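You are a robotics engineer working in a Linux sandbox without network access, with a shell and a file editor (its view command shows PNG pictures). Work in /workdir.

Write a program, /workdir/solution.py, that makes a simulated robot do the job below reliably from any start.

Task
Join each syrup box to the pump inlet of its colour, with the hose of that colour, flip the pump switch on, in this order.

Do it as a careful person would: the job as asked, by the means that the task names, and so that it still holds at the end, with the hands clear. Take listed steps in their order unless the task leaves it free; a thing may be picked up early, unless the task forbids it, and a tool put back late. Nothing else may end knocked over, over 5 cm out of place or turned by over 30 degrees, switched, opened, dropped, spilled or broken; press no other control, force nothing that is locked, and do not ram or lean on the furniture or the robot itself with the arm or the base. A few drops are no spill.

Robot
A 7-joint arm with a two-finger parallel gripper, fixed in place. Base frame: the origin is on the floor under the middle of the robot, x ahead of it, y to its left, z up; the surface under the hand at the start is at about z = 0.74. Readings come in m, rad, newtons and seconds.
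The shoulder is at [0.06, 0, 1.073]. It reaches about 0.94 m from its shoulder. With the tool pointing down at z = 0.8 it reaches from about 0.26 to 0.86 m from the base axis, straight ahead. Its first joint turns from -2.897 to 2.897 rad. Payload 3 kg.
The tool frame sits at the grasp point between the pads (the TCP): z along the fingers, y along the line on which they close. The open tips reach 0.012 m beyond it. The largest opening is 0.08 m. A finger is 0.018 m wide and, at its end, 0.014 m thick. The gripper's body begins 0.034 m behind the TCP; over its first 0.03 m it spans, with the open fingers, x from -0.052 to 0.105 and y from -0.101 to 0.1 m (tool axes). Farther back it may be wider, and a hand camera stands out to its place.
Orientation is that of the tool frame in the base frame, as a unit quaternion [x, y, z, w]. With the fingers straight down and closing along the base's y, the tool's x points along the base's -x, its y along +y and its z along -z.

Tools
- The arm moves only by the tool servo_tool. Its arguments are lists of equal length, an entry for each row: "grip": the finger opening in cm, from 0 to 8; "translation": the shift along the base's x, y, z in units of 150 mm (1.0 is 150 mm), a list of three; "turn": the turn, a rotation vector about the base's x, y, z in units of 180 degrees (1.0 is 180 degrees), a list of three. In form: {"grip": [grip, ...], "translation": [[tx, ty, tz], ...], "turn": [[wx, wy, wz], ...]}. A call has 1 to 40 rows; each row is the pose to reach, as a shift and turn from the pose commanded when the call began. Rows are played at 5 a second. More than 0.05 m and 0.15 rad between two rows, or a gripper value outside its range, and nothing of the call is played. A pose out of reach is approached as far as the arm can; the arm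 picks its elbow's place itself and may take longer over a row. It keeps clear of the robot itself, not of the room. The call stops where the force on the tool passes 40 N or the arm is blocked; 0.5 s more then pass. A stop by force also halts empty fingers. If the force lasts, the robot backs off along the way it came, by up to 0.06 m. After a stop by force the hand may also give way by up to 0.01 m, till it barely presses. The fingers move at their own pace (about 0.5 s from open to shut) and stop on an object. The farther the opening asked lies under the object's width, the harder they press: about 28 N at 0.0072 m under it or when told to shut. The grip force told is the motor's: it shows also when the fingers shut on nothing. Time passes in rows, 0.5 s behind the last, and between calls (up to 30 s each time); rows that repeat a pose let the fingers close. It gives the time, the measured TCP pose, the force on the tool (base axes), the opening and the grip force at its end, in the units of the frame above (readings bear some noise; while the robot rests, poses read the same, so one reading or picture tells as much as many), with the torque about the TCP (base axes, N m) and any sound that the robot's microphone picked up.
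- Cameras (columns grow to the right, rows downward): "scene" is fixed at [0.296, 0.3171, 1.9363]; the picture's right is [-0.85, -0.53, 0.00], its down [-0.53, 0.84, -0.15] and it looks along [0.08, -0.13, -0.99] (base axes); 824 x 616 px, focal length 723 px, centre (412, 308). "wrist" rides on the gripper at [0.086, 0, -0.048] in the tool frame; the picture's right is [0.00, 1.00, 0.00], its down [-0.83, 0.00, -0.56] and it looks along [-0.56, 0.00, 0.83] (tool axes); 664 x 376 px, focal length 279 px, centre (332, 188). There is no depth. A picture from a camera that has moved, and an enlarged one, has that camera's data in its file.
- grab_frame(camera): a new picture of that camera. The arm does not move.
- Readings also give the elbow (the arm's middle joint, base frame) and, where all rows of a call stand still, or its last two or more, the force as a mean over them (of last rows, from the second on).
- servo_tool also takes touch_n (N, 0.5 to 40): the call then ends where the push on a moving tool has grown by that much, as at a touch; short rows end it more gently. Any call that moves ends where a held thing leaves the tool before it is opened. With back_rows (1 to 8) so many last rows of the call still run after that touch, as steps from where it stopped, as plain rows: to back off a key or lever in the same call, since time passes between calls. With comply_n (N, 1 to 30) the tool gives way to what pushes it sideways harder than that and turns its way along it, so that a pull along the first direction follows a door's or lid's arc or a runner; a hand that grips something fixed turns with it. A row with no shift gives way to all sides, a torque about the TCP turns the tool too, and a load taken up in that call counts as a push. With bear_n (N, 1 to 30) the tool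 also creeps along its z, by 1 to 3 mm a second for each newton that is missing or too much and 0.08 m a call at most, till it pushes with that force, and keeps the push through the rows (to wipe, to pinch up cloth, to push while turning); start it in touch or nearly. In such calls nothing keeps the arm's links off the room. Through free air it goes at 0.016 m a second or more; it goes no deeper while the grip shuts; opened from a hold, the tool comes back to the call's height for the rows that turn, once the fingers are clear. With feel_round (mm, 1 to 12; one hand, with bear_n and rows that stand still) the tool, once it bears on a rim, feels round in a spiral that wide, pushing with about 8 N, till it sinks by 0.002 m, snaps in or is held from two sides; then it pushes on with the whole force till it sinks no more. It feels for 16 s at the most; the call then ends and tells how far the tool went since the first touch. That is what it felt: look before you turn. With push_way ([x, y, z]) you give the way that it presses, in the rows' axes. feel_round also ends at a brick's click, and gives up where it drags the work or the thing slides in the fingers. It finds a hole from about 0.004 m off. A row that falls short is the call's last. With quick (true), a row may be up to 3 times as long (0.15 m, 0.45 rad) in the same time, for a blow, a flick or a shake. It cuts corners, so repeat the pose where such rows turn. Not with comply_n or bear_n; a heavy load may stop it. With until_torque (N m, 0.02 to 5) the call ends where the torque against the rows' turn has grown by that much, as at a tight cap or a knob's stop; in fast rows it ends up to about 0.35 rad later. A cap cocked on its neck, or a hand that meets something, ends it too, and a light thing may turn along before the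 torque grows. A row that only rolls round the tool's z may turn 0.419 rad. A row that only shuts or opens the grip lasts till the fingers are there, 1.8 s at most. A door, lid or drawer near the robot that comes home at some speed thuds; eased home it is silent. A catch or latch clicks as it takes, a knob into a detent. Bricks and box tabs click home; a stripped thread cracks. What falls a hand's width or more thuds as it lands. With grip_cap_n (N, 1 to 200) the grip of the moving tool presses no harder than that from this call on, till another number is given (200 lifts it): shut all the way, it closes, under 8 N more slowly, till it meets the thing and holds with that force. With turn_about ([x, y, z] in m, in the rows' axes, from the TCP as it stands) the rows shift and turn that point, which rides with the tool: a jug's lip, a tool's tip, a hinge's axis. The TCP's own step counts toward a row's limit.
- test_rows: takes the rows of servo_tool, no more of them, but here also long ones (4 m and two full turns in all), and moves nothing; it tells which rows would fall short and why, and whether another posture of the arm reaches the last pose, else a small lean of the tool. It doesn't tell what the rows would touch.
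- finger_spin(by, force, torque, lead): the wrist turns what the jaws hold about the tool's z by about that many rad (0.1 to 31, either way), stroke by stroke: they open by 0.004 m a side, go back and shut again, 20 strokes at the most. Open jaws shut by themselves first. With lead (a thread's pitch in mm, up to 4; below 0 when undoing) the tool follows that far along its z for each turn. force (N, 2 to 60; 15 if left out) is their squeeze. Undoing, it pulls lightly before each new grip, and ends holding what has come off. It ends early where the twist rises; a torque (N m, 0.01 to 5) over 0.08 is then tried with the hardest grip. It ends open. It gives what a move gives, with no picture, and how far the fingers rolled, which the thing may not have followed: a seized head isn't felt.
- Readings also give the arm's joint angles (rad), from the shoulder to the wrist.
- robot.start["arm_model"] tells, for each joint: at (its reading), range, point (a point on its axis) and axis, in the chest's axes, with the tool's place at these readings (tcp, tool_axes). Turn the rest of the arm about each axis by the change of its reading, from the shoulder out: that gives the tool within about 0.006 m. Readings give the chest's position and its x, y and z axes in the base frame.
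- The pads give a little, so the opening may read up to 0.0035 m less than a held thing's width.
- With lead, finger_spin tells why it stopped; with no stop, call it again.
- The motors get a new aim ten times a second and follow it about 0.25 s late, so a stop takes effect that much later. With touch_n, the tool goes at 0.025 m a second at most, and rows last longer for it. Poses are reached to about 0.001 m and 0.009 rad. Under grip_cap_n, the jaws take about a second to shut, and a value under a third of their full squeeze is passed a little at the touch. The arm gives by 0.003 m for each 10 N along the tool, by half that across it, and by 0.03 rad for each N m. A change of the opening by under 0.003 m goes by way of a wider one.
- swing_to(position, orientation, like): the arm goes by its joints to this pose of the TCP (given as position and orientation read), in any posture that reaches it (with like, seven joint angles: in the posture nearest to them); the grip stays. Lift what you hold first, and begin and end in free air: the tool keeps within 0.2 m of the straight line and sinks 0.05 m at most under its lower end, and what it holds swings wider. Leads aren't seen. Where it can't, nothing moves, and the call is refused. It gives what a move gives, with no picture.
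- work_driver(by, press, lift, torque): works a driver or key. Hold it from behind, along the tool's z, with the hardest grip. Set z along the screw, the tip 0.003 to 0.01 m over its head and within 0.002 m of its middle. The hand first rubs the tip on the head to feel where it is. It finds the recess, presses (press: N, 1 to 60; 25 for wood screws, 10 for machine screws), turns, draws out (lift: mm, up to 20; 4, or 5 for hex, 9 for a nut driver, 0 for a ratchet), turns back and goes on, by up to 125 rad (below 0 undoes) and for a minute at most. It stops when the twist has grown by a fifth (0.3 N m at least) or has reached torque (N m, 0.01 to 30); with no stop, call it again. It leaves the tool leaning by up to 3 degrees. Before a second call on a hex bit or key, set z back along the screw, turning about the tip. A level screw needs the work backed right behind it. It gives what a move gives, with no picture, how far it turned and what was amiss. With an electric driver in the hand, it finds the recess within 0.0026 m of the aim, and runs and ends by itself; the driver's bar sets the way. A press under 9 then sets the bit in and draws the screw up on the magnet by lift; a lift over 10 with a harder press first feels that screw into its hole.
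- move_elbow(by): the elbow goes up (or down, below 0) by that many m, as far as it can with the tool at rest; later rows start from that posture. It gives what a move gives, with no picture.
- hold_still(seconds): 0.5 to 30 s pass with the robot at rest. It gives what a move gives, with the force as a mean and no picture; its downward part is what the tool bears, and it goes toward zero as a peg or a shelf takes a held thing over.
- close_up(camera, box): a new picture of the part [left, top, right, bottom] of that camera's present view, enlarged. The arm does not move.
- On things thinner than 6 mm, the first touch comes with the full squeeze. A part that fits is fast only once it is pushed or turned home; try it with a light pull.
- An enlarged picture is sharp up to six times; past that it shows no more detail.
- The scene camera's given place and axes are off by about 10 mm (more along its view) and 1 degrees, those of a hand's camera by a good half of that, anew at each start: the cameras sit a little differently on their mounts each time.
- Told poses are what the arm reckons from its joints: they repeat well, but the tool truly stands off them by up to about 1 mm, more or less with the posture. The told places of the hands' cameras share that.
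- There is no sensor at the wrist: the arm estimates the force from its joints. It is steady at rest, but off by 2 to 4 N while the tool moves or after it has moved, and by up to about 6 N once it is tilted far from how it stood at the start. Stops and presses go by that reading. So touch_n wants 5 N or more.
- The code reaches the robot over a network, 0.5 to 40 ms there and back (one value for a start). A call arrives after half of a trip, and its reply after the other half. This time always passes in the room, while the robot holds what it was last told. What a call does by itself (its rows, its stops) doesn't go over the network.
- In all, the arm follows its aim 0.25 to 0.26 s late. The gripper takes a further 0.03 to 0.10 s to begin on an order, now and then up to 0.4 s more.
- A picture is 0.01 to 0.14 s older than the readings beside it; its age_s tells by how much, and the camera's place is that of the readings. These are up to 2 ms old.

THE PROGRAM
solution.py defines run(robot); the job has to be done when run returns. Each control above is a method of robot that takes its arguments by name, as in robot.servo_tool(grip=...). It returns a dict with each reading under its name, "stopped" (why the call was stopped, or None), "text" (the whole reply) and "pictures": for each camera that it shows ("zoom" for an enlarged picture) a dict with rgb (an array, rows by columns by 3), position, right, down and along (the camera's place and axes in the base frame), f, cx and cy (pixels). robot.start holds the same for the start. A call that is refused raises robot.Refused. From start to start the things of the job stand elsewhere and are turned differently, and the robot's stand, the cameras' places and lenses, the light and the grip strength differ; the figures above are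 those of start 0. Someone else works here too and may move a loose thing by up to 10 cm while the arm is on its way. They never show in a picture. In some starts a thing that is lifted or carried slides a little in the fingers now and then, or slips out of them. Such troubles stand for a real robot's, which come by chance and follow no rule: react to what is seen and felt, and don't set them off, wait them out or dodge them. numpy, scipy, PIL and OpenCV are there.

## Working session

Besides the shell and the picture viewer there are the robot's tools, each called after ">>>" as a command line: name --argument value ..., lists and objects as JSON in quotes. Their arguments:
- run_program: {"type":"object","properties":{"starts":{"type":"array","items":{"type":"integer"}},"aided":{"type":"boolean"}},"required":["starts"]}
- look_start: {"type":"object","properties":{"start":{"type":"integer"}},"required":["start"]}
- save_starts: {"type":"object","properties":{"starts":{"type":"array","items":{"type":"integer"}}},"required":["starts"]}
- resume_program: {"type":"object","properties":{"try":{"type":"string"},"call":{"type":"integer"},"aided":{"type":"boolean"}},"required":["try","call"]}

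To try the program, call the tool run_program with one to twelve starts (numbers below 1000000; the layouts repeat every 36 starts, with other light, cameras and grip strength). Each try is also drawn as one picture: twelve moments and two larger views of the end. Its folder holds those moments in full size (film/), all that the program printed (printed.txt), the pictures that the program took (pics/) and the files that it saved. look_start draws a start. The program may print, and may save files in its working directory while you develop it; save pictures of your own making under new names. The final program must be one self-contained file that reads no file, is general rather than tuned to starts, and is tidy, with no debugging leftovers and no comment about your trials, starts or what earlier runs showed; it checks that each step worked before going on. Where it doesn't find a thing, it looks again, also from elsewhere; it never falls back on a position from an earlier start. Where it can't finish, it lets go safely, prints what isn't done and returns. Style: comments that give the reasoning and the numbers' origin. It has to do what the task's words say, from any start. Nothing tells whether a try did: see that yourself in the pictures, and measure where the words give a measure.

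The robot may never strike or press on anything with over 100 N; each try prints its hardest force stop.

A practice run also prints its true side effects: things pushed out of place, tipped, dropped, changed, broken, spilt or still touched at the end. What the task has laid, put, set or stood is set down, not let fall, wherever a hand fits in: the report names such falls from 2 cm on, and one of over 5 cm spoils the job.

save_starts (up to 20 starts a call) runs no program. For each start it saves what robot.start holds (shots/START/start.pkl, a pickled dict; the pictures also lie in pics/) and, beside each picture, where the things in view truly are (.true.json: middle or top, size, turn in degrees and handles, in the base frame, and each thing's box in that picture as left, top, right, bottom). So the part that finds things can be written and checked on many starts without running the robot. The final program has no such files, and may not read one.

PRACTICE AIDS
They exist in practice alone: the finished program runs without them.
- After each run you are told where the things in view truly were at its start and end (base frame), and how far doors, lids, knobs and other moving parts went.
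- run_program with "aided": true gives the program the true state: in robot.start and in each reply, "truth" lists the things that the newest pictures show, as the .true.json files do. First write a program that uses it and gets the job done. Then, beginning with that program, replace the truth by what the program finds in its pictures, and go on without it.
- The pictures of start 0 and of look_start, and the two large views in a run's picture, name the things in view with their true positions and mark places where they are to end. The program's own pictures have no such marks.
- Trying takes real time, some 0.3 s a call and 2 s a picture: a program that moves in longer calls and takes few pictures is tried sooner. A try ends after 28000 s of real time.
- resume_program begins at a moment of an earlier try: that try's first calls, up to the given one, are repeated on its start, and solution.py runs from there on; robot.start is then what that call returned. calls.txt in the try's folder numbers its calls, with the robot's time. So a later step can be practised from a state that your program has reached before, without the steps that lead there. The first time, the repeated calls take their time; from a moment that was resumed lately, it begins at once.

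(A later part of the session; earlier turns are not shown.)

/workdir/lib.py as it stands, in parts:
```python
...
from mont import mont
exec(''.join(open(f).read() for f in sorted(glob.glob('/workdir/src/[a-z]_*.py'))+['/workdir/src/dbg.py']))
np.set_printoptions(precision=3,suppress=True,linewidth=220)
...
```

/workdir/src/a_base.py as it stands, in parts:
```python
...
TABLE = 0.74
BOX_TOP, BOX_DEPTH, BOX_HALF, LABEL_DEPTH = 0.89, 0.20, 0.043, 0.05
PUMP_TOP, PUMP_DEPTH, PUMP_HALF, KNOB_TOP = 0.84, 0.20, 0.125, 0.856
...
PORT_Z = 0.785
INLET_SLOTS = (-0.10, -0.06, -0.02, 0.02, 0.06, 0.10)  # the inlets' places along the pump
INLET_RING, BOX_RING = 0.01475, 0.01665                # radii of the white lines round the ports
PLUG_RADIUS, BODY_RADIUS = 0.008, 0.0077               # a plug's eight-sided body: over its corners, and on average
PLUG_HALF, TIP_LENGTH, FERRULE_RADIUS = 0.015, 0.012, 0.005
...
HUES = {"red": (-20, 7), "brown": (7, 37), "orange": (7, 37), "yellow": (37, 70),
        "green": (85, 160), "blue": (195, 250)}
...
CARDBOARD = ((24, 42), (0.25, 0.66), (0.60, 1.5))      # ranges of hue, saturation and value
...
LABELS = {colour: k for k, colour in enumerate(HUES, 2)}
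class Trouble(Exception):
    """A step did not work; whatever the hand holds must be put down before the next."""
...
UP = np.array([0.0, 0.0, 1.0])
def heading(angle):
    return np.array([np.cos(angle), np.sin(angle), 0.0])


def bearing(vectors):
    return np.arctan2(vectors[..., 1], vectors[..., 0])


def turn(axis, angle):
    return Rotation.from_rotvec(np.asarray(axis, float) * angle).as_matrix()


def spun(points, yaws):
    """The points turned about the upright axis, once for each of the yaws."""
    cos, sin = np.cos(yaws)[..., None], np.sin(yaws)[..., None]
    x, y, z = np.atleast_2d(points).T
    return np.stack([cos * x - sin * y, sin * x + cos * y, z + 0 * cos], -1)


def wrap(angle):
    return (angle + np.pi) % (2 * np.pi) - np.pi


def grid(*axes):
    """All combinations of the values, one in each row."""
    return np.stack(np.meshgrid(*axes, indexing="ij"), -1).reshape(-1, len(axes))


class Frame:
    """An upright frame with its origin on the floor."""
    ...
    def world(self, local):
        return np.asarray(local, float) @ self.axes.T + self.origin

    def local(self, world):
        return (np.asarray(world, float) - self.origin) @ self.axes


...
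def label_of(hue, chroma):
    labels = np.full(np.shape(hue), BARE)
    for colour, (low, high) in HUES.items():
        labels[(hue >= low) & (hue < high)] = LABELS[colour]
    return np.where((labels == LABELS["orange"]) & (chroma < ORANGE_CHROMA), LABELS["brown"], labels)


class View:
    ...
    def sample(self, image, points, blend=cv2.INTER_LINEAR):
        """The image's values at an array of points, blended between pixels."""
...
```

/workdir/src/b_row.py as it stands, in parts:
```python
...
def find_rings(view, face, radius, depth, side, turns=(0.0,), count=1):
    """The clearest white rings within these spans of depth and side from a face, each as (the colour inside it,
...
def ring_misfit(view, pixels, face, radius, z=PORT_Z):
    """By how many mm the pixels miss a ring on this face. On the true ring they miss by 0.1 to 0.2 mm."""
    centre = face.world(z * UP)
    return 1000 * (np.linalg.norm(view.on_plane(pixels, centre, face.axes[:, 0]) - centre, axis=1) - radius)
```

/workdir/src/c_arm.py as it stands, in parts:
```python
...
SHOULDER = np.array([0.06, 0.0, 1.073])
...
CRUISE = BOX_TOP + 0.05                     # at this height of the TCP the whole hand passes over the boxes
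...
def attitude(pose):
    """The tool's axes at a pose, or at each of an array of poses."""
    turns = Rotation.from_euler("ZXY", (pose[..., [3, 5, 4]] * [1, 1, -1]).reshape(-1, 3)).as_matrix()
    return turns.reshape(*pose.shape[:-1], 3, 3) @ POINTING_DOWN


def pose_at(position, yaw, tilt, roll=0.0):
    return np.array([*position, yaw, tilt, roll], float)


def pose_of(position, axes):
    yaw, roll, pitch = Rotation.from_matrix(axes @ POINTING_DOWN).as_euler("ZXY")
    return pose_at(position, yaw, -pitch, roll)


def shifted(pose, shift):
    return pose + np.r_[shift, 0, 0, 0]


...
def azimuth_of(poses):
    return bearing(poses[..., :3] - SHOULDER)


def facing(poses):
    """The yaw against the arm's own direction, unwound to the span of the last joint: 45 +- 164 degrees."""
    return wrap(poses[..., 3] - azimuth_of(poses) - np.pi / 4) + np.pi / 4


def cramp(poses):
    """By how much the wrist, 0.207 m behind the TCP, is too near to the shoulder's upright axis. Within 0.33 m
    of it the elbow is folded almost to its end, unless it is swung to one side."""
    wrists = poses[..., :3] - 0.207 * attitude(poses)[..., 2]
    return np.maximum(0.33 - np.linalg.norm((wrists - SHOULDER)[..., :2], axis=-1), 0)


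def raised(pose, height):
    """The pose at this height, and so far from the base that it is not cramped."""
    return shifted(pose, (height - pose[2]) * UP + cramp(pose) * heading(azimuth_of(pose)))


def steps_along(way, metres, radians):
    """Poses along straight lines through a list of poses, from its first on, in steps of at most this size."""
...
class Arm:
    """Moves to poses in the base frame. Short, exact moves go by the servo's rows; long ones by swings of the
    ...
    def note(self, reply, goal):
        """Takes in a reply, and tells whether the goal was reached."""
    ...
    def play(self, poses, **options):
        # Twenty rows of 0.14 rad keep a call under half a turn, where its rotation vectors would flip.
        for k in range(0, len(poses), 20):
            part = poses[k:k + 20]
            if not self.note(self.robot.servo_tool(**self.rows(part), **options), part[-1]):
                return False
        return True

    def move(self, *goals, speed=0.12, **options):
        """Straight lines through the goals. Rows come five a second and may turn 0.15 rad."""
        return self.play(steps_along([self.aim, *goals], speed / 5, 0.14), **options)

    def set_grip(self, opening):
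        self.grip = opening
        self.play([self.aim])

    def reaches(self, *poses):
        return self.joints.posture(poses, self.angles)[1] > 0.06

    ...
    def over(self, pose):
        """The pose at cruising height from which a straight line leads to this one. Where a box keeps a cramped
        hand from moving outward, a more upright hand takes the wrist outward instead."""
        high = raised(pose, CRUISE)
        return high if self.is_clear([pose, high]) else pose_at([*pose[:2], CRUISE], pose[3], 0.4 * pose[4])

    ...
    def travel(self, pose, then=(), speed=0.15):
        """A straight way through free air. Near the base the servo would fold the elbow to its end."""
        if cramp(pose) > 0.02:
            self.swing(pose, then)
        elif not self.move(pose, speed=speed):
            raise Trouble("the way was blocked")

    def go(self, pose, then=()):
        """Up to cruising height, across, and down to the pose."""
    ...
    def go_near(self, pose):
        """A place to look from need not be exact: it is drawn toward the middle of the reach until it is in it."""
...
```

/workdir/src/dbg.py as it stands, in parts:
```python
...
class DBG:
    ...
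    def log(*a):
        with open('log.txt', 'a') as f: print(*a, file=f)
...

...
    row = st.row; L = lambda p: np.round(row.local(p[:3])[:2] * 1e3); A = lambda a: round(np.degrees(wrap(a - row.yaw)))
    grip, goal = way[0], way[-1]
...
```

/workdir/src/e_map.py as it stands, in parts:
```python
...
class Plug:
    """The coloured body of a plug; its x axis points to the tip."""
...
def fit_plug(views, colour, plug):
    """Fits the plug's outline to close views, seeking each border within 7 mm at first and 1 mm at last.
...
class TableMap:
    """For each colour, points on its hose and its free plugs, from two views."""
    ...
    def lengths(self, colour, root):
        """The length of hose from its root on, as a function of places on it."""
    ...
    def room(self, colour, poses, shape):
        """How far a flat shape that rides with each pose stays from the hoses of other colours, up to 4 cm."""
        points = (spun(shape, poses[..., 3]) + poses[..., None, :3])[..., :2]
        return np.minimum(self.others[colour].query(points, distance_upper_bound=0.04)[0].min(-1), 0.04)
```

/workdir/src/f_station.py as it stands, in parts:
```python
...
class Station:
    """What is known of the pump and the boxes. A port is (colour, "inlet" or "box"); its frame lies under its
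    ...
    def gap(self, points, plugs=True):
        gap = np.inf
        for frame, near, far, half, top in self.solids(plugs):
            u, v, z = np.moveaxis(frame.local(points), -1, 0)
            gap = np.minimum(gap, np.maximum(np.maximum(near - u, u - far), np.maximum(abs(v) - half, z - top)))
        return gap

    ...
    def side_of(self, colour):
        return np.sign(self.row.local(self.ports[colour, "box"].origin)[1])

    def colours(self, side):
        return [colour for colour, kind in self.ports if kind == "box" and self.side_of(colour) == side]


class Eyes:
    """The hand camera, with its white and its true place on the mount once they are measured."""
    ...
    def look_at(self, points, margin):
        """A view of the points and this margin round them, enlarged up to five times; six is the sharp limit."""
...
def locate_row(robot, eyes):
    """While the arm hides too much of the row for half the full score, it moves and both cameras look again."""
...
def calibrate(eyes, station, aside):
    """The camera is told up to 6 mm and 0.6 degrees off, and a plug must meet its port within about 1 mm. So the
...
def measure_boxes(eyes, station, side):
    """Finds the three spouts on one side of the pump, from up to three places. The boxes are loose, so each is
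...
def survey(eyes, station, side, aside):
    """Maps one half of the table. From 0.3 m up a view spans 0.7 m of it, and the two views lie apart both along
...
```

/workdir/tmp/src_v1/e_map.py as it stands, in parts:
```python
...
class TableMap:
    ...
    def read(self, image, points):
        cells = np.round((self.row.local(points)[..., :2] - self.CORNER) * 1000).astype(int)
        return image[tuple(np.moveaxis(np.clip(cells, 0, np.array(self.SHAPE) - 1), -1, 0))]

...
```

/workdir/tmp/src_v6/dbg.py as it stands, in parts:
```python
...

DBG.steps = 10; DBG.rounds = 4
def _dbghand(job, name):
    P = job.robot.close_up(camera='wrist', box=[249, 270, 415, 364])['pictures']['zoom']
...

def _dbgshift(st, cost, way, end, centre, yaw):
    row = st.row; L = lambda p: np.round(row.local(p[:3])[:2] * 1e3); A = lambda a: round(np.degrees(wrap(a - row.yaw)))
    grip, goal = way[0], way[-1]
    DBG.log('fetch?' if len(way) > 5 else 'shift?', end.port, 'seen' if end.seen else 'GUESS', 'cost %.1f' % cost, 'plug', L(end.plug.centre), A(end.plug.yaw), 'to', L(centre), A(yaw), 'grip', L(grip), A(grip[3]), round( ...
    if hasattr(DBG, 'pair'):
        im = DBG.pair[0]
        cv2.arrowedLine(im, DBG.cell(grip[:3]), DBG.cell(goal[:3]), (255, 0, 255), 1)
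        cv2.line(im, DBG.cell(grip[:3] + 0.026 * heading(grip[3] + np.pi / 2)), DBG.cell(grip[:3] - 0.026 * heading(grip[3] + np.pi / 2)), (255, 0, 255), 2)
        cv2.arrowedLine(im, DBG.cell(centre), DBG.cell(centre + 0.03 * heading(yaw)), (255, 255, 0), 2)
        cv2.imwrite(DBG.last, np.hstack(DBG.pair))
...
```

```bash
cd /workdir; cat > src/g_plan.py <<'E'
# ------------------------------------------------------------------------------------- Choosing the next step
# Plans are compared by cost. A cost of about 1 stands for one drawback that may well spoil the step.

# The fingers lean toward a plug's tip, so that the hand's body stays clear of the pump and of the taller boxes.
# With much more than 30 degrees the camera would meet the table while the plug is picked up.
TILTS = {"inlet": np.radians(20), "box": np.radians(29)}
GRIP_BEHIND = 0.0125    # the TCP is so far behind a plug's middle: the finger tips then stop short of the port
OPENING = 0.026         # 5 mm to spare on each side of a plug, and yet narrow enough between hoses
CARRY = PORT_Z + 0.05   # a plug is carried over the joined hoses, and low enough to leave its own hose slack
HOSE_SPAN = 0.31        # how far a plug lies from the joined end of its wavy hose
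# What the hand needs on the table: the open fingers, those round a plug, and the camera behind a plug.
FOOTPRINT = grid(np.linspace(-0.009, 0.009, 4), np.linspace(-0.026, 0.026, 9), [0.0])
AROUND_PLUG = np.r_[FOOTPRINT - [0.0075, 0, 0], grid(np.linspace(-0.028, 0.022, 6), [0.0], [0.0])]
UNDER_CAMERA = grid([-0.137, -0.122, -0.107], [-0.012, 0, 0.012], [0.0])


def grips_at(points, yaws, tilt, behind=0.0):
    """Poses with the finger tips 1 mm over the table and the TCP so far behind these points."""
    yaws = np.asarray(yaws, float)
    poses = np.zeros(yaws.shape + (6,))
    poses[..., 0] = points[..., 0] - behind * np.cos(yaws)
    poses[..., 1] = points[..., 1] - behind * np.sin(yaws)
    poses[..., 2] = TABLE + 0.001 + 0.009 * np.sin(tilt) + 0.012 * np.cos(tilt)
    poses[..., 3], poses[..., 4] = yaws, tilt
    return poses


def about_face(poses, turned):
    """Where turned, the same lean of the fingers with the camera on the other side."""
    return np.where(np.asarray(turned)[..., None], poses * [1, 1, 1, 1, -1, -1] + [0, 0, 0, np.pi, 0, 0], poses)


def shortfall(value, wanted):
    """1 for none of what is wanted, falling to 0 for all of it."""
    return np.maximum(1 - value / wanted, 0)


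def awkward(poses):
    """A cost for poses within 20 degrees of the last joint's ends, within 0.1 m of full reach, or cramped."""
    radius = np.linalg.norm(poses[..., :2] - SHOULDER[:2], axis=-1)
    return (5 * np.maximum(abs(facing(poses) - np.radians(45)) - np.radians(145), 0)
            + 30 * np.maximum(radius - 0.76, 0) + 20 * cramp(poses))


class End:
    """A free end of a hose and the port that it belongs in. The root is the hose's other end. A plug that is not
    seen is a guess; it may be hanging over the table's edge."""

    def __init__(self, port, face, plug, root, seen, hanging=False):
        self.port, self.face, self.plug, self.root = port, face, plug, root
        self.seen, self.hanging = seen, hanging
        self.colour, self.kind = port
        self.turned = self.needs_turning(grips_at(plug.centre, plug.yaw, 0.0))

    def winding(self, poses):
        """The facing from which the hand turns the plug to its port the short way; the long way curls the hose."""
        return wrap(poses[..., 3] - self.face.yaw) + wrap(self.face.yaw - azimuth_of(poses))

    def needs_turning(self, poses):
        """The last joint turns only 119 degrees to the right. Beyond 90 the hand takes the plug with its camera
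        ahead, which then passes over the pump; it could not pass over a box."""
        return (self.kind == "inlet") & (self.winding(poses) < np.radians(-90))

    def grip(self, plug, tilt=None):
        return about_face(grips_at(plug.centre, plug.yaw, tilt or TILTS[self.kind], GRIP_BEHIND), self.turned)

    def journey(self):
        """The hand's rough way from the plug to the port."""
        pick = self.grip(self.plug)
        before, home = (about_face(pose_at(self.face.world([u, 0, z]), self.face.yaw, TILTS[self.kind]), self.turned)
                        for u, z in ((-0.075, CARRY), (-0.02, PORT_Z + PLUG_RADIUS)))
        return [pick, *steps_along([shifted(pick, (CARRY - pick[2]) * UP), before], 0.15, 0.7), home]


class Planner:
    """The hand is 0.2 m wide, so it cannot take a plug that lies near the boxes, nor one that lies against another
    hose or off the table. Such a hose is first taken wherever it lies free, and laid where its plug does."""
    MOVE_COST = 2.5  # a move gains less than a join, so any fair join goes first

    def __init__(self, arm, station):
        self.arm, self.station = arm, station
        # Attempts at each port, fetches of its hanging end, and all places gripped: no attempt is just repeated.
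        self.attempts, self.fallen, self.tried = Counter(), Counter(), []
        self.random = np.random.default_rng(0)

    def ends(self, table, colour):
        """The plugs are alike, so the outer end of a loose hose goes to the box and the inner one to the pump."""
        station, points = self.station, table.hoses[colour]
        anchor = station.anchor(colour)
        if len(points) < 100:  # a map has 40 points for each cm of hose
            return
        if anchor:
            roots = {"box" if anchor == "inlet" else "inlet": station.ports[colour, anchor].world([-0.04, 0, PORT_Z])}
        else:
            order = np.argsort(station.side_of(colour) * station.row.local(points)[:, 1])
            roots = {"box": np.median(points[order[:40]], 0), "inlet": np.median(points[order[-40:]], 0)}
        for kind, root in roots.items():
            port, face = (colour, kind), station.ports[colour, kind]
            last = np.median(points[np.argsort(table.lengths(colour, root)(points))[-40:]], 0)
            span = np.linalg.norm(last - root)
            plugs = [plug for plug in table.plugs[colour] if anchor or np.linalg.norm(plug.centre - root) > span / 2]
            if plugs:
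                yield End(port, face, max(plugs, key=lambda plug: np.linalg.norm(plug.centre - root)), root, True)
                continue
            yaw, off_table = bearing(last - root), station.row.local(last)[0] < station.edge + 0.01
            last = last + off_table * max(HOSE_SPAN - span, 0) * heading(yaw)
            yield End(port, face, Plug(last, yaw), root, False, off_table and span < HOSE_SPAN - 0.05)

    def urgency(self, end):
        """Loose hoses go first, from the table's edge inward and with their inlet ends, which draws each of them
        out of the others' way. Second ends follow from the outermost inlet inward, as their hoses lie in that
        order. An end that keeps failing waits for the others."""
        station = self.station
        cost = 0.1 * self.attempts[end.port] ** 2
        if station.anchor(end.colour):
            slot = station.row.local(station.ports[end.colour, "inlet"].origin)[1]
            return cost + 8 + 10 * (INLET_SLOTS[-1] - abs(slot))
        lane = station.row.local((end.plug.centre + end.root) / 2)[0] - station.edge
        return cost + 5 * lane + 5 * (end.kind == "box")

    def tries_at(self, point):
        return sum(np.linalg.norm(point[:2] - spot[:2]) < 0.012 for spot in self.tried)

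    def choose(self, table, colours, may_move):
        """The end to work on and the way on which to move its hose, or None for that if its plug can be taken."""
        ends = [end for colour in colours for end in self.ends(table, colour)]
        plans = [(self.pick_cost(table, end) + self.urgency(end), end, None) for end in ends]
        for end in sorted(ends, key=self.urgency):
            if may_move and self.MOVE_COST + self.urgency(end) < min(plan[0] for plan in plans):
                cost, way = (self.fetch if self.station.anchor(end.colour) else self.shift)(table, end)
                plans.append((self.MOVE_COST + self.urgency(end) + 0.3 * cost, end, way))
        plans = [plan for plan in plans if plan[0] < (np.inf if may_move else self.MOVE_COST)]
        return min(plans, key=lambda plan: plan[0])[1:] if plans else (None, None)

    def pick_cost(self, table, end):
        """The cost of taking the plug as it lies. The map is good to about 3 mm, so that much room is the least."""
        if not end.seen:
            return np.inf
        station, plug = self.station, end.plug
        pose, spot = end.grip(plug), pose_at(plug.centre, plug.yaw, 0.0)
        clearance, beside = station.clearance(pose), table.room(end.colour, spot, AROUND_PLUG)
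        inside = station.row.local(plug.centre)[0] - station.edge
        DBG.log('pick?', end.port, np.round(station.row.local(plug.centre) * 1e3), 'yaw %.0f facing %.0f' % (np.degrees(wrap(plug.yaw - station.row.yaw)), np.degrees(facing(pose))), 'turned' * int(end.turned), 'clear %.3f beside %.3f' % (clearance, beside), self.tries_at(plug.centre))
        if (clearance < 0.005 or beside < 0.003 or inside < -0.005 or self.tries_at(plug.centre) > 1
                or (end.winding(pose) < np.radians(-115) and not end.turned)
                or not self.arm.reaches(raised(pose, CRUISE), pose)):
            return np.inf
        return (shortfall(beside, 0.008) + 10 * cramp(pose)
                + 0.3 * shortfall(table.room(end.colour, spot, UNDER_CAMERA), 0.005))

    def hose_grips(self, table, end):
        """Poses that take hold of this end's plug or of a plain piece of its hose, with their costs. Best is an
        upright hand square to a straight piece that lies on the table, clear of the other hoses."""
        station, colour, points = self.station, end.colour, table.hoses[end.colour]
        tree, holds, poses, costs = cKDTree(points[:, :2]), [], [], []
        if end.seen:
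            holds = [(end.plug.world([x, 0, 0]), end.plug.yaw, 0.8, [0]) for x in (-0.008, 0.002, 0.012)]
        for seed in points[np.unique(np.round(points[:, :2] / 0.008), axis=0, return_index=True)[1]]:
            middle = points[tree.query_ball_point(seed[:2], 0.008)].mean(0)
            # A piece twice as long as a finger is wide; a bend or a second strand makes it too broad.
            piece = points[tree.query_ball_point(middle[:2], 0.018)]
            if len(piece) < 20:
                continue
            spreads, axes = np.linalg.eigh(np.cov(piece[:, :2].T))
            width, length = np.sqrt(12 * abs(spreads))
            if width < 0.015 and length > 0.026:
                holds.append((middle, bearing(axes[:, 1]), 60 * width, [-20, 0, 20]))
        for middle, yaw, cost, skews in holds:
            for way, skew, tilt in grid([0, np.pi], np.radians(skews), np.radians([0, 25])):
                pose = grips_at(middle, yaw + way + skew, tilt, 0.007 * tilt)
                pose[2] = max(pose[2], middle[2] - 0.003)
                poses.append(pose)
                costs.append(cost + 15 * (middle[2] - TABLE) + abs(skew) + tilt + self.tries_at(middle))
        poses, costs = np.reshape(poses, (-1, 6)), np.array(costs)
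        if len(poses):
            beside = table.room(colour, poses, FOOTPRINT)
            costs += shortfall(beside, 0.008) + 2 * (beside < 0.003) + awkward(poses)
            costs += 2 * shortfall(station.row.local(poses[:, :3])[:, 0] - station.edge, 0.008)
            costs[station.clearance(poses) < 0.006] = np.inf
        return poses, costs

    def landing_costs(self, table, end, centres, yaws):
        """How badly the plug would lie at these places for being taken. A hose that is let go springs back by
        some centimetres, so that much room is asked for. Each further attempt chooses a little more at random."""
        picks = grips_at(centres, yaws, TILTS[end.kind], GRIP_BEHIND)
        picks = about_face(picks, end.needs_turning(picks))
        return (3 * shortfall(self.station.clearance(picks), 0.03) + awkward(picks)
                + 3 * shortfall(table.room(end.colour, grips_at(centres, yaws, 0.0), AROUND_PLUG), 0.04) ** 1.5
                + 2 * shortfall(self.station.row.local(centres)[:, 0] - self.station.edge, 0.06)
                + 0.1 * self.attempts[end.port] * self.random.standard_normal(len(centres)))

    def first_open(self, plans):
        """The cheapest of these (cost, way) that is clear and within reach."""
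        DBG.plans(plans)
        for cost, way in sorted(plans, key=lambda plan: plan[0])[:40]:
            if (cost < np.inf and self.station.clearance(np.array(steps_along(way, 0.02, 0.2))).min() > 0.005
                    and self.arm.reaches(raised(way[0], CRUISE), *way)):
                DBG.shift(self.station, cost, way)
                return cost, way
        return np.inf, None

    def shift(self, table, end):
        """Draws a loose hose over the table as a whole, to where the plug at this end lies free. The hose is stiff
        enough to be reckoned as rigid."""
        station, row, plug = self.station, self.station.row, end.plug
        points = table.hoses[end.colour][::20]
        # Another loose hose that touches this one may come along.
        own = cKDTree(table.hoses[end.colour][:, :2])
        towed = [table.hoses[other][::20] for other in HUES if len(table.hoses[other]) and not station.anchor(other)
                 and np.sort(own.query(table.hoses[other][:, :2])[0])[:10].max() < 0.004]
        u, v, turns = grid(np.arange(station.edge + 0.04, -0.08, 0.01),
                           row.local(plug.centre)[1] + np.arange(-0.2, 0.21, 0.02),
                           np.radians([0, 10, -10, 25, -25, 50, -50])).T
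        centres = row.world(np.c_[u, v, np.full(len(u), plug.centre[2])])
        body, convoy = (spun(np.vstack([*part, plug.centre]) - plug.centre, turns) + centres[:, None]
                        for part in ([points], towed))
        length = np.linalg.norm(centres - plug.centre, axis=1)
        inward = station.side_of(end.colour) * (row.local(plug.centre)[1] - v)
        # Wanted: a short but real move, not toward the other side's hoses, with all of it on the table (whose
        # ends are 0.64 m from the pump's middle) and off the boxes.
        costs = (self.landing_costs(table, end, centres, plug.yaw + turns)
                 + 2 * abs(turns) + 3 * length + 2 * (length < 0.02) + 30 * np.maximum(inward, 0)
                 + shortfall(row.local(body)[..., 0].min(1) - station.edge, 0.03)
                 + shortfall(row.local(convoy)[..., 0].min(1) - station.edge, 0.03)
                 + 40 * np.maximum(abs(row.local(body)[..., 1]).max(1) - 0.58, 0)
                 + 0.5 * shortfall(station.gap(body).min(1), 0.015))
        best = np.argsort(costs)[:100]
        grips, grip_costs = self.hose_grips(table, end)
        # The nearer the grip is to the plug, the surer the plug follows it.
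        grip_costs += 6 * np.linalg.norm(grips[:, :3] - plug.centre, axis=1) + 0.2 * abs(wrap(grips[:, 3] - row.yaw))
        plans = []
        for k in np.argsort(grip_costs)[:80]:
            grip = grips[k]
            goals = np.tile(grip, (len(best), 1))
            goals[:, :2] = (centres[best] + spun(grip[:3] - plug.centre, turns[best])[:, 0])[:, :2]
            goals[:, 3] += turns[best]
            along = (goals[:, :3] - grip[:3]) @ row.axes[:, 1]
            # A piece of over 0.15 m that is pushed ahead of the fingers veers off.
            ahead = (np.sign(along)[:, None] * ((points - grip[:3]) @ row.axes[:, 1])).max(1)
            total = (grip_costs[k] + costs[best] + awkward(goals) + 60 * abs(along) * np.maximum(ahead - 0.15, 0)
                     + 0.7 * shortfall(table.room(end.colour, goals, FOOTPRINT), 0.005)
                     + shortfall(row.local(goals[:, :3])[:, 0] - station.edge, 0.02))
            for j in np.argsort(total)[:2]:
                # Lifted over its neighbours, the hose goes mostly lengthwise first, to get out from among them.
                corner = shifted(grip + 0.3 * (goals[j] - grip), 0.4 * along[j] * row.axes[:, 1])
                way = [grip, *(shifted(pose, 0.02 * UP) for pose in (grip, corner, goals[j])), goals[j]]
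                plans.append((total[j], way))
                DBG.note(way, end, centres[best[j]], plug.yaw + turns[best[j]])
        return self.first_open(plans)

    def fetch(self, table, end):
        """Lifts a hose that is joined at one end, swings it round that end and lays it along the table. The spoke
        runs from the joined end to the grip, and the tail from there to the plug."""
        station, row, root = self.station, self.station.row, end.root
        toward = np.sign((station.ports[end.port].origin - root) @ row.axes[:, 1])
        sides, angles, bends = grid([1, -1], np.radians([35, 45, 55, 65, 75]), np.radians([0, 15, 30, 45])).T
        outward = row.yaw + np.pi
        spokes, tails = outward - sides * angles, outward - sides * (angles + bends)
        # A hanging tail has bends that are not seen. Each time it falls off again, it is turned farther in.
        extra = end.hanging * np.radians(15 + 25 * (self.fallen[end.port] % 3))
        grips, grip_costs = self.hose_grips(table, end)
        # At rest the hose's waves shorten it by up to 15 %. The farther out the grip, the shorter the loose tail.
        spans = np.maximum(np.linalg.norm(grips[:, :3] - root, axis=1), 0.85 * table.lengths(end.colour, root)(grips))
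        grip_costs = np.where(spans > 0.13, grip_costs + 8 * np.maximum(0.28 - spans, 0)
                              + 25 * np.maximum(0.19 - spans, 0), np.inf)
        plans = []
        for k in np.argsort(grip_costs)[:60]:
            # The spoke stays 4 % slack on the table and 8 % in the air, since 11 N would pull the plug out.
            grip, span = grips[k], 0.96 * spans[k]
            tail = np.linalg.norm(end.plug.centre - grip[:3]) if end.seen else max(HOSE_SPAN - spans[k], 0.03)
            now = end.plug.yaw if end.hanging else bearing(end.plug.world([0.03 * end.seen, 0, 0]) - grip[:3])
            goals = np.tile(grip, (len(tails), 1))
            goals[:, :3] = root + np.sqrt(span ** 2 - 0.03 ** 2) * spun([1.0, 0, 0], spokes)[:, 0]
            goals[:, 2] = grips_at(root, 0.0, grip[4])[2]
            goals[:, 3] += wrap(tails - now) - sides * extra
            centres = goals[:, :3] + tail * spun([1.0, 0, 0], tails)[:, 0]
            # Wanted: the plug 0.14 m before the boxes, where the hand fits, in a new place and on its port's side.
            total = (grip_costs[k] + self.landing_costs(table, end, centres, tails) + awkward(goals)
                     + 15 * abs(row.local(centres)[:, 0] + 0.14) + abs(bends - np.radians(25))
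                     + 2 * end.seen * shortfall(np.linalg.norm(centres - end.plug.centre, axis=1), 0.05)
                     + (4 if end.kind == "box" else 1) * (sides != toward)
                     + 0.5 * shortfall(table.room(end.colour, goals, FOOTPRINT), 0.005))
            total[station.clearance(goals) < 0.008] = np.inf
            # The tail droops under its plug, so the hand goes high and tips it up, both in step with its length.
            height = TABLE + 0.04 + 0.75 * tail
            radius = np.sqrt(max((0.96 * span) ** 2 - (height - PORT_Z) ** 2, 0.06 ** 2))
            first, leaning = bearing(grip[:3] - root), turn(np.cross(heading(now), UP), 3.3 * tail) @ attitude(grip)
            for j in np.argsort(total)[:2]:
                arch = [pose_of(root + radius * heading(first + part * wrap(spokes[j] - first)) + (height - PORT_Z) * UP,
                                turn(UP, part * (goals[j, 3] - grip[3])) @ leaning) for part in np.linspace(0, 1, 4)]
                way = [grip, shifted(grip, 0.02 * UP), *arch, shifted(goals[j], 0.02 * UP), goals[j]]
                plans.append((total[j], way))
                DBG.note(way, end, centres[j], tails[j])
        return self.first_open(plans)


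E
cat > src/h_job.py <<'E'
# ---------------------------------------------------------------------------------------------------- The job

TOUCH = 6                      # N; the force reading wanders by up to 4 N while the arm moves
# The openings at which the soft pads hold a 16 mm plug and an 8 mm hose; other readings mean none, or two things.
ON_PLUG, ON_HOSE = (0.0125, 0.0175), (0.003, 0.0095)


class Job:
    def __init__(self, robot):
        self.robot, self.arm = robot, Arm(robot)
        self.eyes = Eyes(robot, self.arm)
        DBG.eyes = self.eyes
        self.station = self.planner = None
        self.resting_place = None   # where to put down what the hand holds, should the step fail
        self.misses = Counter()     # looks that came to nothing; each moves the next look aside
        self.switched = False

    def aside(self, subject):
        return (0, 0.08, -0.12)[self.misses[subject] % 3]

    def persist(self, step, *arguments):
        """Does a step, and up to twice more if it goes wrong."""
        for left in (2, 1, 0):
            try:
                return step(*arguments)
            except Trouble:
                DBG.trouble()
                self.misses[step] += 1
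                self.let_go()
                if not left:
                    raise

    def set_up(self):
        self.arm.set_grip(OPENING)
        station = Station(locate_row(self.robot, self.eyes))
        calibrate(self.eyes, station, 0.3 * self.aside(self.set_up))
        self.station, self.arm.gap = station, station.gap
        for side in (1, -1):
            self.square_up(side)
        self.planner = Planner(self.arm, station)

    def square_up(self, side):
        """Measures the boxes of one side. One that stands so far out of line that the hand cannot get at its
        neighbour's spout is nudged back, only as far as needed: to 14 mm and 11 degrees out of line."""
        station, arm, row = self.station, self.arm, self.station.row
        for _ in range(4):
            measure_boxes(self.eyes, station, side)
            faces = [station.ports[colour, "box"] for colour in station.colours(side)]
            poses = [pose_at(face.world([-GRIP_BEHIND - PLUG_HALF, 0, PORT_Z + PLUG_RADIUS]), face.yaw, TILTS["box"])
                     for face in faces]
            if station.clearance(np.array(poses), plugs=False).min() > 0.003:
                return
            face = min(faces, key=lambda face: row.local(face.world(grid([0], [-BOX_HALF, BOX_HALF], [0])))[:, 0].min())
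            skew, height = side * (face.yaw - row.yaw), PORT_Z + 0.047  # the shut fingers pass over the spout
            if skew > np.radians(14):
                # A slanting push at its corner turns a box by about 7 rad for each metre.
                spot, way = face.world([0, side * 0.032, height]), heading(face.yaw + side * np.radians(50))
                length = min((skew - np.radians(11)) / 6.9, 0.03)
            else:
                spot, way = face.world([0, side * 0.014 * np.sign(skew), height]), heading(face.yaw)
                length = np.clip(-0.014 - row.local(face.origin)[0], 0.003, 0.03)
            DBG.log('push', side, np.degrees(skew), length)
            # Leaning 35 degrees, the tips' corner is 15 mm ahead of and 14 mm beside the TCP, and leads the body.
            touch = pose_at(spot - row.axes @ [0.015, side * 0.014 * np.sign(skew), 0], row.yaw, np.radians(35))
            arm.set_grip(0.0)
            arm.go(shifted(touch, -0.012 * row.axes[:, 0]), [shifted(touch, length * way)])
            # A box slides at 15 N; nearly twice that means that it is blocked.
            arm.move(touch, shifted(touch, (length + 0.002) * way), speed=0.015, touch_n=28)
            arm.move(shifted(arm.aim, -0.025 * row.axes[:, 0]), speed=0.05)
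            arm.set_grip(OPENING)

    # Taking hold and letting go

    def lower(self, pose):
        """Goes down to a pose at the table, the last 2 cm by touch; tells by how much something stopped it short."""
        arm = self.arm
        arm.travel(shifted(pose, 0.02 * UP), [pose])
        arm.move(pose, speed=0.015, touch_n=TOUCH)
        return arm.pose[2] - pose[2]

    def straddle(self, pose, slack):
        """Sets the open fingers down. One that lands on another hose draws it aside by opening on it, pressed down
        by 1.5 mm, which is 5 N. What stands over 2 cm high is no hose on the table."""
        arm = self.arm
        for _ in range(3):
            short = self.lower(pose)
            if short <= slack:
                return
            if short > 0.02:
                break
            DBG.log('SPREAD %.4f' % short)
            arm.move(shifted(arm.pose, -0.0015 * UP))
            arm.set_grip(0.06)
            DBG.both(self, 'spread')
            arm.move(shifted(pose, (short + 0.015) * UP))
            arm.set_grip(OPENING)
        raise Trouble("the fingers came down on something")

    def carry(self, goal, then=()):
        arm = self.arm
        if arm.aim[2] < CARRY:
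            arm.travel(shifted(arm.aim, (CARRY - arm.aim[2]) * UP), speed=0.08)
        arm.swing(goal, then, aside=-0.07 * self.station.row.axes[:, 0])

    def let_go(self):
        """Sets down what the hand holds, at its resting place or else right below, and takes the hand away."""
        arm, place = self.arm, self.resting_place
        self.resting_place = None
        if place is not None and arm.grip == 0 and arm.width > ON_HOSE[0]:
            try:
                if np.linalg.norm((place - arm.aim)[:2]) > 0.01:
                    self.carry(shifted(place, 0.06 * UP), [place])
                self.lower(shifted(place, 0.001 * UP))
            except Trouble:
                arm.move(shifted(arm.aim, (TABLE + 0.017 - arm.aim[2]) * UP), speed=0.025, touch_n=TOUCH)
            DBG.both(self, 'down')
        arm.set_grip(OPENING)
        if place is not None:
            # A bent hose wedges itself between the fingers; they open wide once they are over its neighbours.
            arm.move(shifted(arm.aim, 0.016 * UP), speed=0.08)
            arm.set_grip(0.06)
            self.rise_free()
            DBG.both(self, 'released')

    def rise_free(self, back=0.0, inward=1):
        """Takes the empty hand up by touch. A loop of hose may lie over the camera's stalk, and would pull its
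        plugs out. It drops off when the camera is lowered and swung round, best toward the inside of the loop."""
        arm = self.arm
        low = shifted(arm.aim, 0.04 * UP + back)
        way = [low, arm.over(low)]
        for swing in np.radians([45, -45, 70, 0]):
            if arm.move(*way, touch_n=TOUCH) or "force" not in (arm.reply["stopped"] or ""):
                arm.grip = OPENING
                return
            DBG.log('HOOKED')
            DBG.both(self, 'hooked')
            for retreat in np.arange(0.004, 0.05, 0.01):
                steep = pose_at(low[:3] - retreat * heading(low[3]), low[3], np.radians(45))
                swung = steep - [0, 0, 0, inward * swing, 0, 0]
                if self.station.clearance(np.array(steps_along([low, steep, swung], 0.01, 0.1))).min() > 0.004:
                    arm.move(low, steep, swung, speed=0.05, touch_n=2 * TOUCH)
                    break
            way = [arm.over(arm.aim)]
        raise Trouble("the hand is caught in a hose")

    def move_hose(self, end, way):
        arm, grip = self.arm, way[0]
        on_plug = np.linalg.norm(grip[:2] - end.plug.centre[:2]) < 0.025
        arm.go(shifted(grip, 0.06 * UP), way)
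        self.straddle(grip, 0.004)
        arm.set_grip(0.0)
        self.resting_place = grip
        if not ON_HOSE[0] < arm.width < (ON_PLUG if on_plug else ON_HOSE)[1]:
            raise Trouble("the fingers did not close on the hose alone")
        # The move ends before it pulls with the 11 N that would undo a plug.
        if not arm.move(*way[1:-1], speed=0.04, touch_n=9):
            raise Trouble("the hose was held back")
        self.resting_place = way[-1]
        self.planner.fallen[end.port] += end.hanging
        self.let_go()

    # Joining a plug

    def take_plug(self, end):
        """Measures the plug from two close views and grips it. Tells where the front of its body is in the tool's
        axes, and the hand's tilt at which it is level."""
        arm, eyes, plug = self.arm, self.eyes, end.plug
        pose = end.grip(plug)
        above = raised(pose, pose[2] + 0.115)
        # Only a slanting view shows the plug's slope, and a turned hand has its camera almost over the plug.
        slanting = shifted(grips_at(plug.centre, pose[3], TILTS[end.kind], GRIP_BEHIND), 0.08 * UP)
        if (end.turned and self.station.clearance(slanting) > 0.02
                and arm.reaches(raised(slanting, CRUISE), slanting, pose)):
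            above = slanting
        whole = arm.reaches(raised(above, CRUISE), above, *end.journey())
        arm.go(above, end.journey() if whole else [pose])
        views = [eyes.look_at(plug.centre, 0.03)]
        arm.travel(shifted(pose, 0.045 * UP), [pose])
        views.append(eyes.look_at(plug.centre, 0.03))
        fitted = fit_plug(views, end.colour, plug)
        DBG.fit(views, plug, fitted)
        if fitted is None or np.linalg.norm(fitted.centre - plug.centre) > 0.012:
            raise Trouble("the plug is not where it was seen")
        # The hand follows the plug's slope as far as its camera stays off the table.
        if not np.radians(-15) <= fitted.pitch <= np.radians(8):
            raise Trouble("the plug lies too steeply")
        tilt = min(TILTS[end.kind] + fitted.pitch, np.radians(32))
        pose = end.grip(fitted, tilt)
        pose[2] = max(pose[2], fitted.world([-GRIP_BEHIND, 0, 0])[2] + 0.007)
        if self.station.clearance(pose) < 0.001:
            raise Trouble("the plug lies too near the boxes")
        self.straddle(pose, 0.0025)
        arm.set_grip(0.0)
        self.resting_place = pose
        if not ON_PLUG[0] < arm.width < ON_PLUG[1]:
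            raise Trouble("the fingers did not close on the plug alone")
        front = (fitted.world([PLUG_HALF, 0, 0]) - arm.pose[:3]) @ attitude(arm.pose)
        # The closing fingers bring the plug to their middle. Less tilt would put the hand's body on the box.
        return front * [1, 0, 1], max(tilt - fitted.pitch, TILTS[end.kind] - np.radians(0.5))

    def aim_at(self, port):
        """The port's middle as the hand's camera sees it from just before it, where the errors of the arm are the
        same as at the port. None if less than a quarter of its ring shows there."""
        face = self.station.ports[port]
        radius = INLET_RING if port[1] == "inlet" else BOX_RING
        centre = face.world(PORT_Z * UP)
        view = self.eyes.look_at(centre, 0.028)
        for _, _, pixels in find_rings(view, face, radius, (-0.006, 0.007), (-0.006, 0.007)):
            if len(pixels) >= 15:
                def misfit(shift):
                    # One view tells little of depth, so that is held nearest to the measured value.
                    moved = Frame(face.world(shift), face.yaw)
                    return np.r_[ring_misfit(view, pixels, moved, radius, PORT_Z + shift[2]), shift * [500, 100, 300]]

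                fit = least_squares(misfit, np.zeros(3), loss="cauchy", f_scale=0.3, x_scale=1e-3)
                DBG.log('aim', port, len(pixels), np.round(fit.x * 1e3, 1), (abs(fit.fun) < 0.3).sum())
                if (abs(fit.fun) < 0.3).sum() >= 15:
                    return centre + face.axes @ fit.x
        return None

    def snapped(self, since):
        return any("snap" in sound for sound in self.arm.sounds[since:])

    def push_home(self, flush, way):
        """Pushes on in steps of 2 mm until the latch snaps, which takes up to 14 N. At 22 N the plug would slide
        in the fingers."""
        arm = self.arm
        heard, rest = len(arm.sounds), arm.force @ way
        arm.move(shifted(flush, -0.006 * way), speed=0.01, touch_n=10)
        for _ in range(10):
            if self.snapped(heard) or rest - arm.force @ way > 19 or (arm.pose - flush)[:3] @ way > 0.008:
                break
            arm.move(shifted(arm.aim, 0.002 * way))
        return self.snapped(heard)

    def feel_home(self, flush, way):
        """For a tip that stands on the port's rim: feels round for the hole, and pushes home from there."""
        arm = self.arm
        arm.move(shifted(flush, -(TIP_LENGTH + 0.002) * way), speed=0.02)
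        heard = len(arm.sounds)
        arm.play([arm.aim] * 4, bear_n=10, feel_round=5, push_way=way.tolist())
        arm.aim = arm.pose
        return self.snapped(heard) or self.push_home(shifted(arm.aim, ((flush - arm.aim)[:3] @ way) * way), way)

    def join(self, end):
        arm, port = self.arm, end.port
        face = self.station.ports[port]
        way = face.axes[:, 0]
        front, tilt = self.take_plug(end)
        DBG.hand(self, 'held')
        # The pose at which the plug's body is flush with the port's face.
        flush = about_face(pose_at(face.world(PORT_Z * UP), face.yaw, tilt), end.turned)
        flush = shifted(flush, -attitude(flush) @ front)
        if not self.station.anchor(end.colour):
            # The other end may come to hang over the edge, so the plug must not go back toward it.
            self.resting_place = shifted(flush, -0.062 * way + (self.resting_place[2] - flush[2]) * UP)
        # From 5 cm before and above the port, the camera sees it under the held plug.
        self.carry(shifted(flush, 0.052 * UP - 0.048 * way), [shifted(flush, -0.02 * way), shifted(flush, 0.01 * way)])
        DBG.hand(self, 'carried')
        if arm.width < ON_PLUG[0]:
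            raise Trouble("the plug slipped out")
        seen = None if end.turned else self.aim_at(port)
        if seen is not None:
            flush = shifted(flush, seen - face.world(PORT_Z * UP))
        elif end.kind == "box":
            raise Trouble("the box is not where it was")
        before = shifted(flush, -(TIP_LENGTH + 0.006) * way)
        if not arm.move(shifted(before, 0.025 * UP), before, before, speed=0.06):
            raise Trouble("the way to the port was blocked")
        if not self.push_home(flush, way):
            DBG.hand(self, 'stuck')
            DBG.log('FEEL')
            if not self.feel_home(flush, way):
                DBG.hand(self, 'stuck')
                arm.move(shifted(arm.pose, -0.025 * way), speed=0.03)
                raise Trouble("the plug did not latch")
        self.station.seated.add(port)
        self.resting_place = None
        # The push ends first. Then the fingers open no wider than fits between plugs 4 cm apart.
        arm.move(arm.pose)
        arm.set_grip(0.023)
        DBG.log('SEATED', port)
        self.rise_free(-0.008 * way, np.sign((end.root - face.origin) @ face.axes[:, 1]))

    # Working through the hoses

    def plug_shows(self, view, port):
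        """Whether the port's colour shows where the top of a joined plug would be."""
        body = self.station.ports[port].world(grid([-0.027, -0.024, -0.021], [-0.003, 0, 0.003], [PORT_Z + 0.004]))
        hue, saturation, value = np.median(view.sample(view.hsv, body, cv2.INTER_NEAREST), 0)
        card = all(low < x < high for x, (low, high) in zip((hue, saturation, value), CARDBOARD))
        return saturation > 0.22 and label_of(hue, saturation * value) == LABELS[port[0]] and not card

    def look_over(self, side):
        """Maps one side of the table. A joined plug that shows neither there nor from close by is struck off."""
        station = self.station
        table = survey(self.eyes, station, side, self.aside(side))
        for port in sorted(port for port in station.seated if station.side_of(port[0]) == side):
            if any(self.plug_shows(view, port) for view in table.views):
                continue
            DBG.log('not shown', port)
            if port[1] == "box":
                measure_boxes(self.eyes, station, side)
            face = station.ports[port]
            self.arm.go_near(pose_at(face.world([0, 0, 0.96]), face.yaw, np.radians(-15)))
            if not self.plug_shows(self.eyes.look_at(face.world(PORT_Z * UP), 0.05), port):
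                DBG.log('LOST', port)
                station.seated.discard(port)
                table = TableMap(table.views, station)
        return table

    def wanting(self, side, fewest):
        """The colours of one side whose hoses have at least so many free ends."""
        return [colour for colour in self.station.colours(side)
                if sum((colour, kind) not in self.station.seated for kind in TILTS) >= fewest]

    def work(self, side, fewest, may_move=True):
        """Joins the hoses of one side until none has so many free ends any more. Three hoses need a move and a
        join each; after ten steps the other side has its turn, which may also clear the way."""
        planner = self.planner
        for _ in range(10):
            if not self.wanting(side, fewest):
                return
            try:
                table = self.look_over(side)
                end, way = planner.choose(table, self.wanting(side, fewest), may_move)
                if end is None:
                    self.misses[side] += may_move
                    return
                planner.attempts[end.port] += 1
                planner.tried.append(way[0][:3] if way else end.plug.centre)
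                if way is None:
                    DBG.log('JOIN', end.port)
                    self.square_up(side)
                    self.join(end)
                else:
                    DBG.log('MOVE', end.port)
                    self.move_hose(end, way)
            except Trouble:
                DBG.trouble()
                self.let_go()

    def connect(self):
        """One end of every hose is joined before any second end, since a hose joined at both ends would arch over
        loose ones. The inner ends of the two sides overlap, so a plug that lies free on the right goes first."""
        self.work(-1, 2, may_move=False)
        for _ in range(5):
            for side, fewest in ((1, 2), (-1, 2), (-1, 1), (1, 1)):
                self.work(side, fewest)
            for side in (1, -1):
                self.persist(self.look_over, side)
            if len(self.station.seated) == len(self.station.ports):
                return
        raise Trouble("not all plugs could be joined")

    # The switch

    def find_knob(self):
        """Where to take the red slider on the pump's top, as u and v."""
        row = self.station.row
        self.arm.go_near(self.station.pose(0.02, 0.3 * self.aside(self.switch_on), 0.96, 0, -12))
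        top = grid(np.arange(120) * 0.0005, np.arange(-100, 100) * 0.0005, [KNOB_TOP])
        view = self.eyes.look_at(row.world(top[[0, -1]]), 0.01)
        labels = view.sample(view.labels(), row.world(top).reshape(120, 200, 3), cv2.INTER_NEAREST)
        red = top[labels.ravel() == LABELS["red"]]
        if len(red) < 300:  # a quarter of its top
            raise Trouble("the switch was not found")
        DBG.log('knob', len(red), np.percentile(red[:, 0], [2, 98]), np.median(red[:, 1]))
        # Its front face shows red as well, so only its far end is sure. The fingers go half their width from there.
        return np.percentile(red[:, 0], 98) - 0.009, np.median(red[:, 1])

    def switch_on(self):
        """The slider rests 16 mm to the left of the pump's middle at OFF, and 16 mm to the right at ON. The open
        fingers go round it with their tips 5 mm over the pump, and push it over by touch."""
        arm, station = self.arm, self.station
        u, v = self.find_knob()
        if v > -0.012:
            around = station.pose(u, v, PUMP_TOP + 0.017, 0, 0)
            arm.go(shifted(around, 0.03 * UP), [around])
            if not arm.move(around, speed=0.025, touch_n=TOUCH):
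                raise Trouble("the fingers came down on the switch")
            arm.move(station.pose(u, -0.023, around[2], 0, 0), speed=0.012, touch_n=14)
            arm.move(shifted(arm.pose, 0.004 * station.row.axes[:, 1]))
            if self.find_knob()[1] > -0.012:
                raise Trouble("the switch did not stay at ON")
        self.switched = True

    def stand_clear(self):
        self.let_go()
        self.arm.go_near(shifted(self.arm.aim, max(CRUISE + 0.12 - self.arm.aim[2], 0) * UP))

    def left_undone(self):
        seated = self.station.seated if self.station else ()
        plugs = [f"the {colour} hose at its {kind}" for colour in HUES for kind in TILTS if (colour, kind) not in seated]
        return plugs + ([] if self.switched else ["the pump switch"])


def run(robot):
    job = Job(robot)
    try:
        try:
            job.persist(job.set_up)
            job.connect()
            job.persist(job.switch_on)
        finally:
            job.stand_clear()
    except (Trouble, robot.Refused) as trouble:
        print("Stopped:", trouble)
    undone = job.left_undone()
    print("Not done: " + ", ".join(undone) if undone else "All six hoses are joined and the pump is on.")
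    DBG.end(job)
E
python3 - <<'E'
s=open('src/dbg.py').read()
s=s.replace("def _dbgshift(st, cost, way, end, centre, yaw):\n","DBG.notes = {}\nDBG.note = lambda way, *a: DBG.notes.__setitem__(id(way), (way, a))\nDBG.plans = lambda p: None\nDBG.trouble = lambda: DBG.log('TROUBLE', __import__('sys').exc_info()[1])\nDBG.end = lambda job: print(dict(Counter(job.arm.sounds)))\ndef _dbgshift(st, cost, way):\n    end, centre, yaw = DBG.notes[id(way)][1]; DBG.notes.clear()\n")
s=s.replace("DBG.steps = 10; DBG.rounds = 4\n","")
open('src/dbg.py','w').write(s)
E
sed -i '/DBG.plans(plans)/d' src/g_plan.py
cat > build.sh <<'E'
#!/bin/sh
cat src/a_base.py src/b_row.py src/c_arm.py src/e_map.py src/f_station.py src/g_plan.py src/h_job.py src/dbg.py "$@" > solution.py
python3 -c "import ast;ast.parse(open('solution.py').read())"
E
cat > final.sh <<'E'
#!/bin/sh
cat src/a_base.py src/b_row.py src/c_arm.py src/e_map.py src/f_station.py src/g_plan.py src/h_job.py | grep -v '^ *DBG\.' > solution.py
python3 -c "import ast;ast.parse(open('solution.py').read())"; grep -c DBG solution.py; awk 'length>120{print FILENAME": "FNR": "length}' solution.py; python3 -m pyflakes solution.py 2>/dev/null; wc solution.py
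E
chmod +x final.sh; ./final.sh; ./build.sh; cat lib.py | head -30; cat t_plan.py
```

```text
0
solution.py: 1252: 121
solution.py: 1629: 121
 1645 11238 90751 solution.py
import pickle,json,glob,time,sys,os
from mont import mont
exec(''.join(open(f).read() for f in sorted(glob.glob('/workdir/src/[a-z]_*.py'))+['/workdir/src/dbg.py']))
np.set_printoptions(precision=3,suppress=True,linewidth=220)
DBG.log=staticmethod(print)
def load_map(f):
    pics,white,mount,row,edge,ports,seated=pickle.load(open(f,'rb'))
    st=Station(Frame(*row)); st.edge=edge; st.ports={k:Frame(*v) for k,v in ports.items()}; st.seated=seated
    return [View(P,white,mount) for P in pics],st
def load_pic(f,white=None,mount=None):
    P=json.load(open(f.replace('.png','.json'))); P['rgb']=cv2.imread(f)[...,::-1].copy()
    return View(P,white,mount)
from lib import *
from lib import _dbgdraw
import re
ims=[]
for f in sys.argv[1:]:
    class R: start=pickle.load(open('shots/%d/start.pkl'%(int(re.search(r'start(\d+)',f).group(1))%36),'rb'))
    arm=Arm(R)
    views,st=load_map(f); T=TableMap(views,st); P=Planner(arm,st); DBG.pair=_dbgdraw(T,st); DBG.last='tmp/x.png'
    side=np.sign(np.mean([st.row.local(w.origin)[1] for w in views])); print(f)
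    free={c:sum((c,k) not in st.seated for k in TILTS) for c in HUES if st.side_of(c)==side}
    cs=[c for c in free if free[c]==2] or [c for c in free if free[c]]
    t=time.time(); e,way=P.choose(T,cs,True); print('  ->',e and e.port,way is not None,'%.1fs'%(time.time()-t))
    ims.append(DBG.pair[0])
mont(ims,3,520,'tmp/m.png')
```

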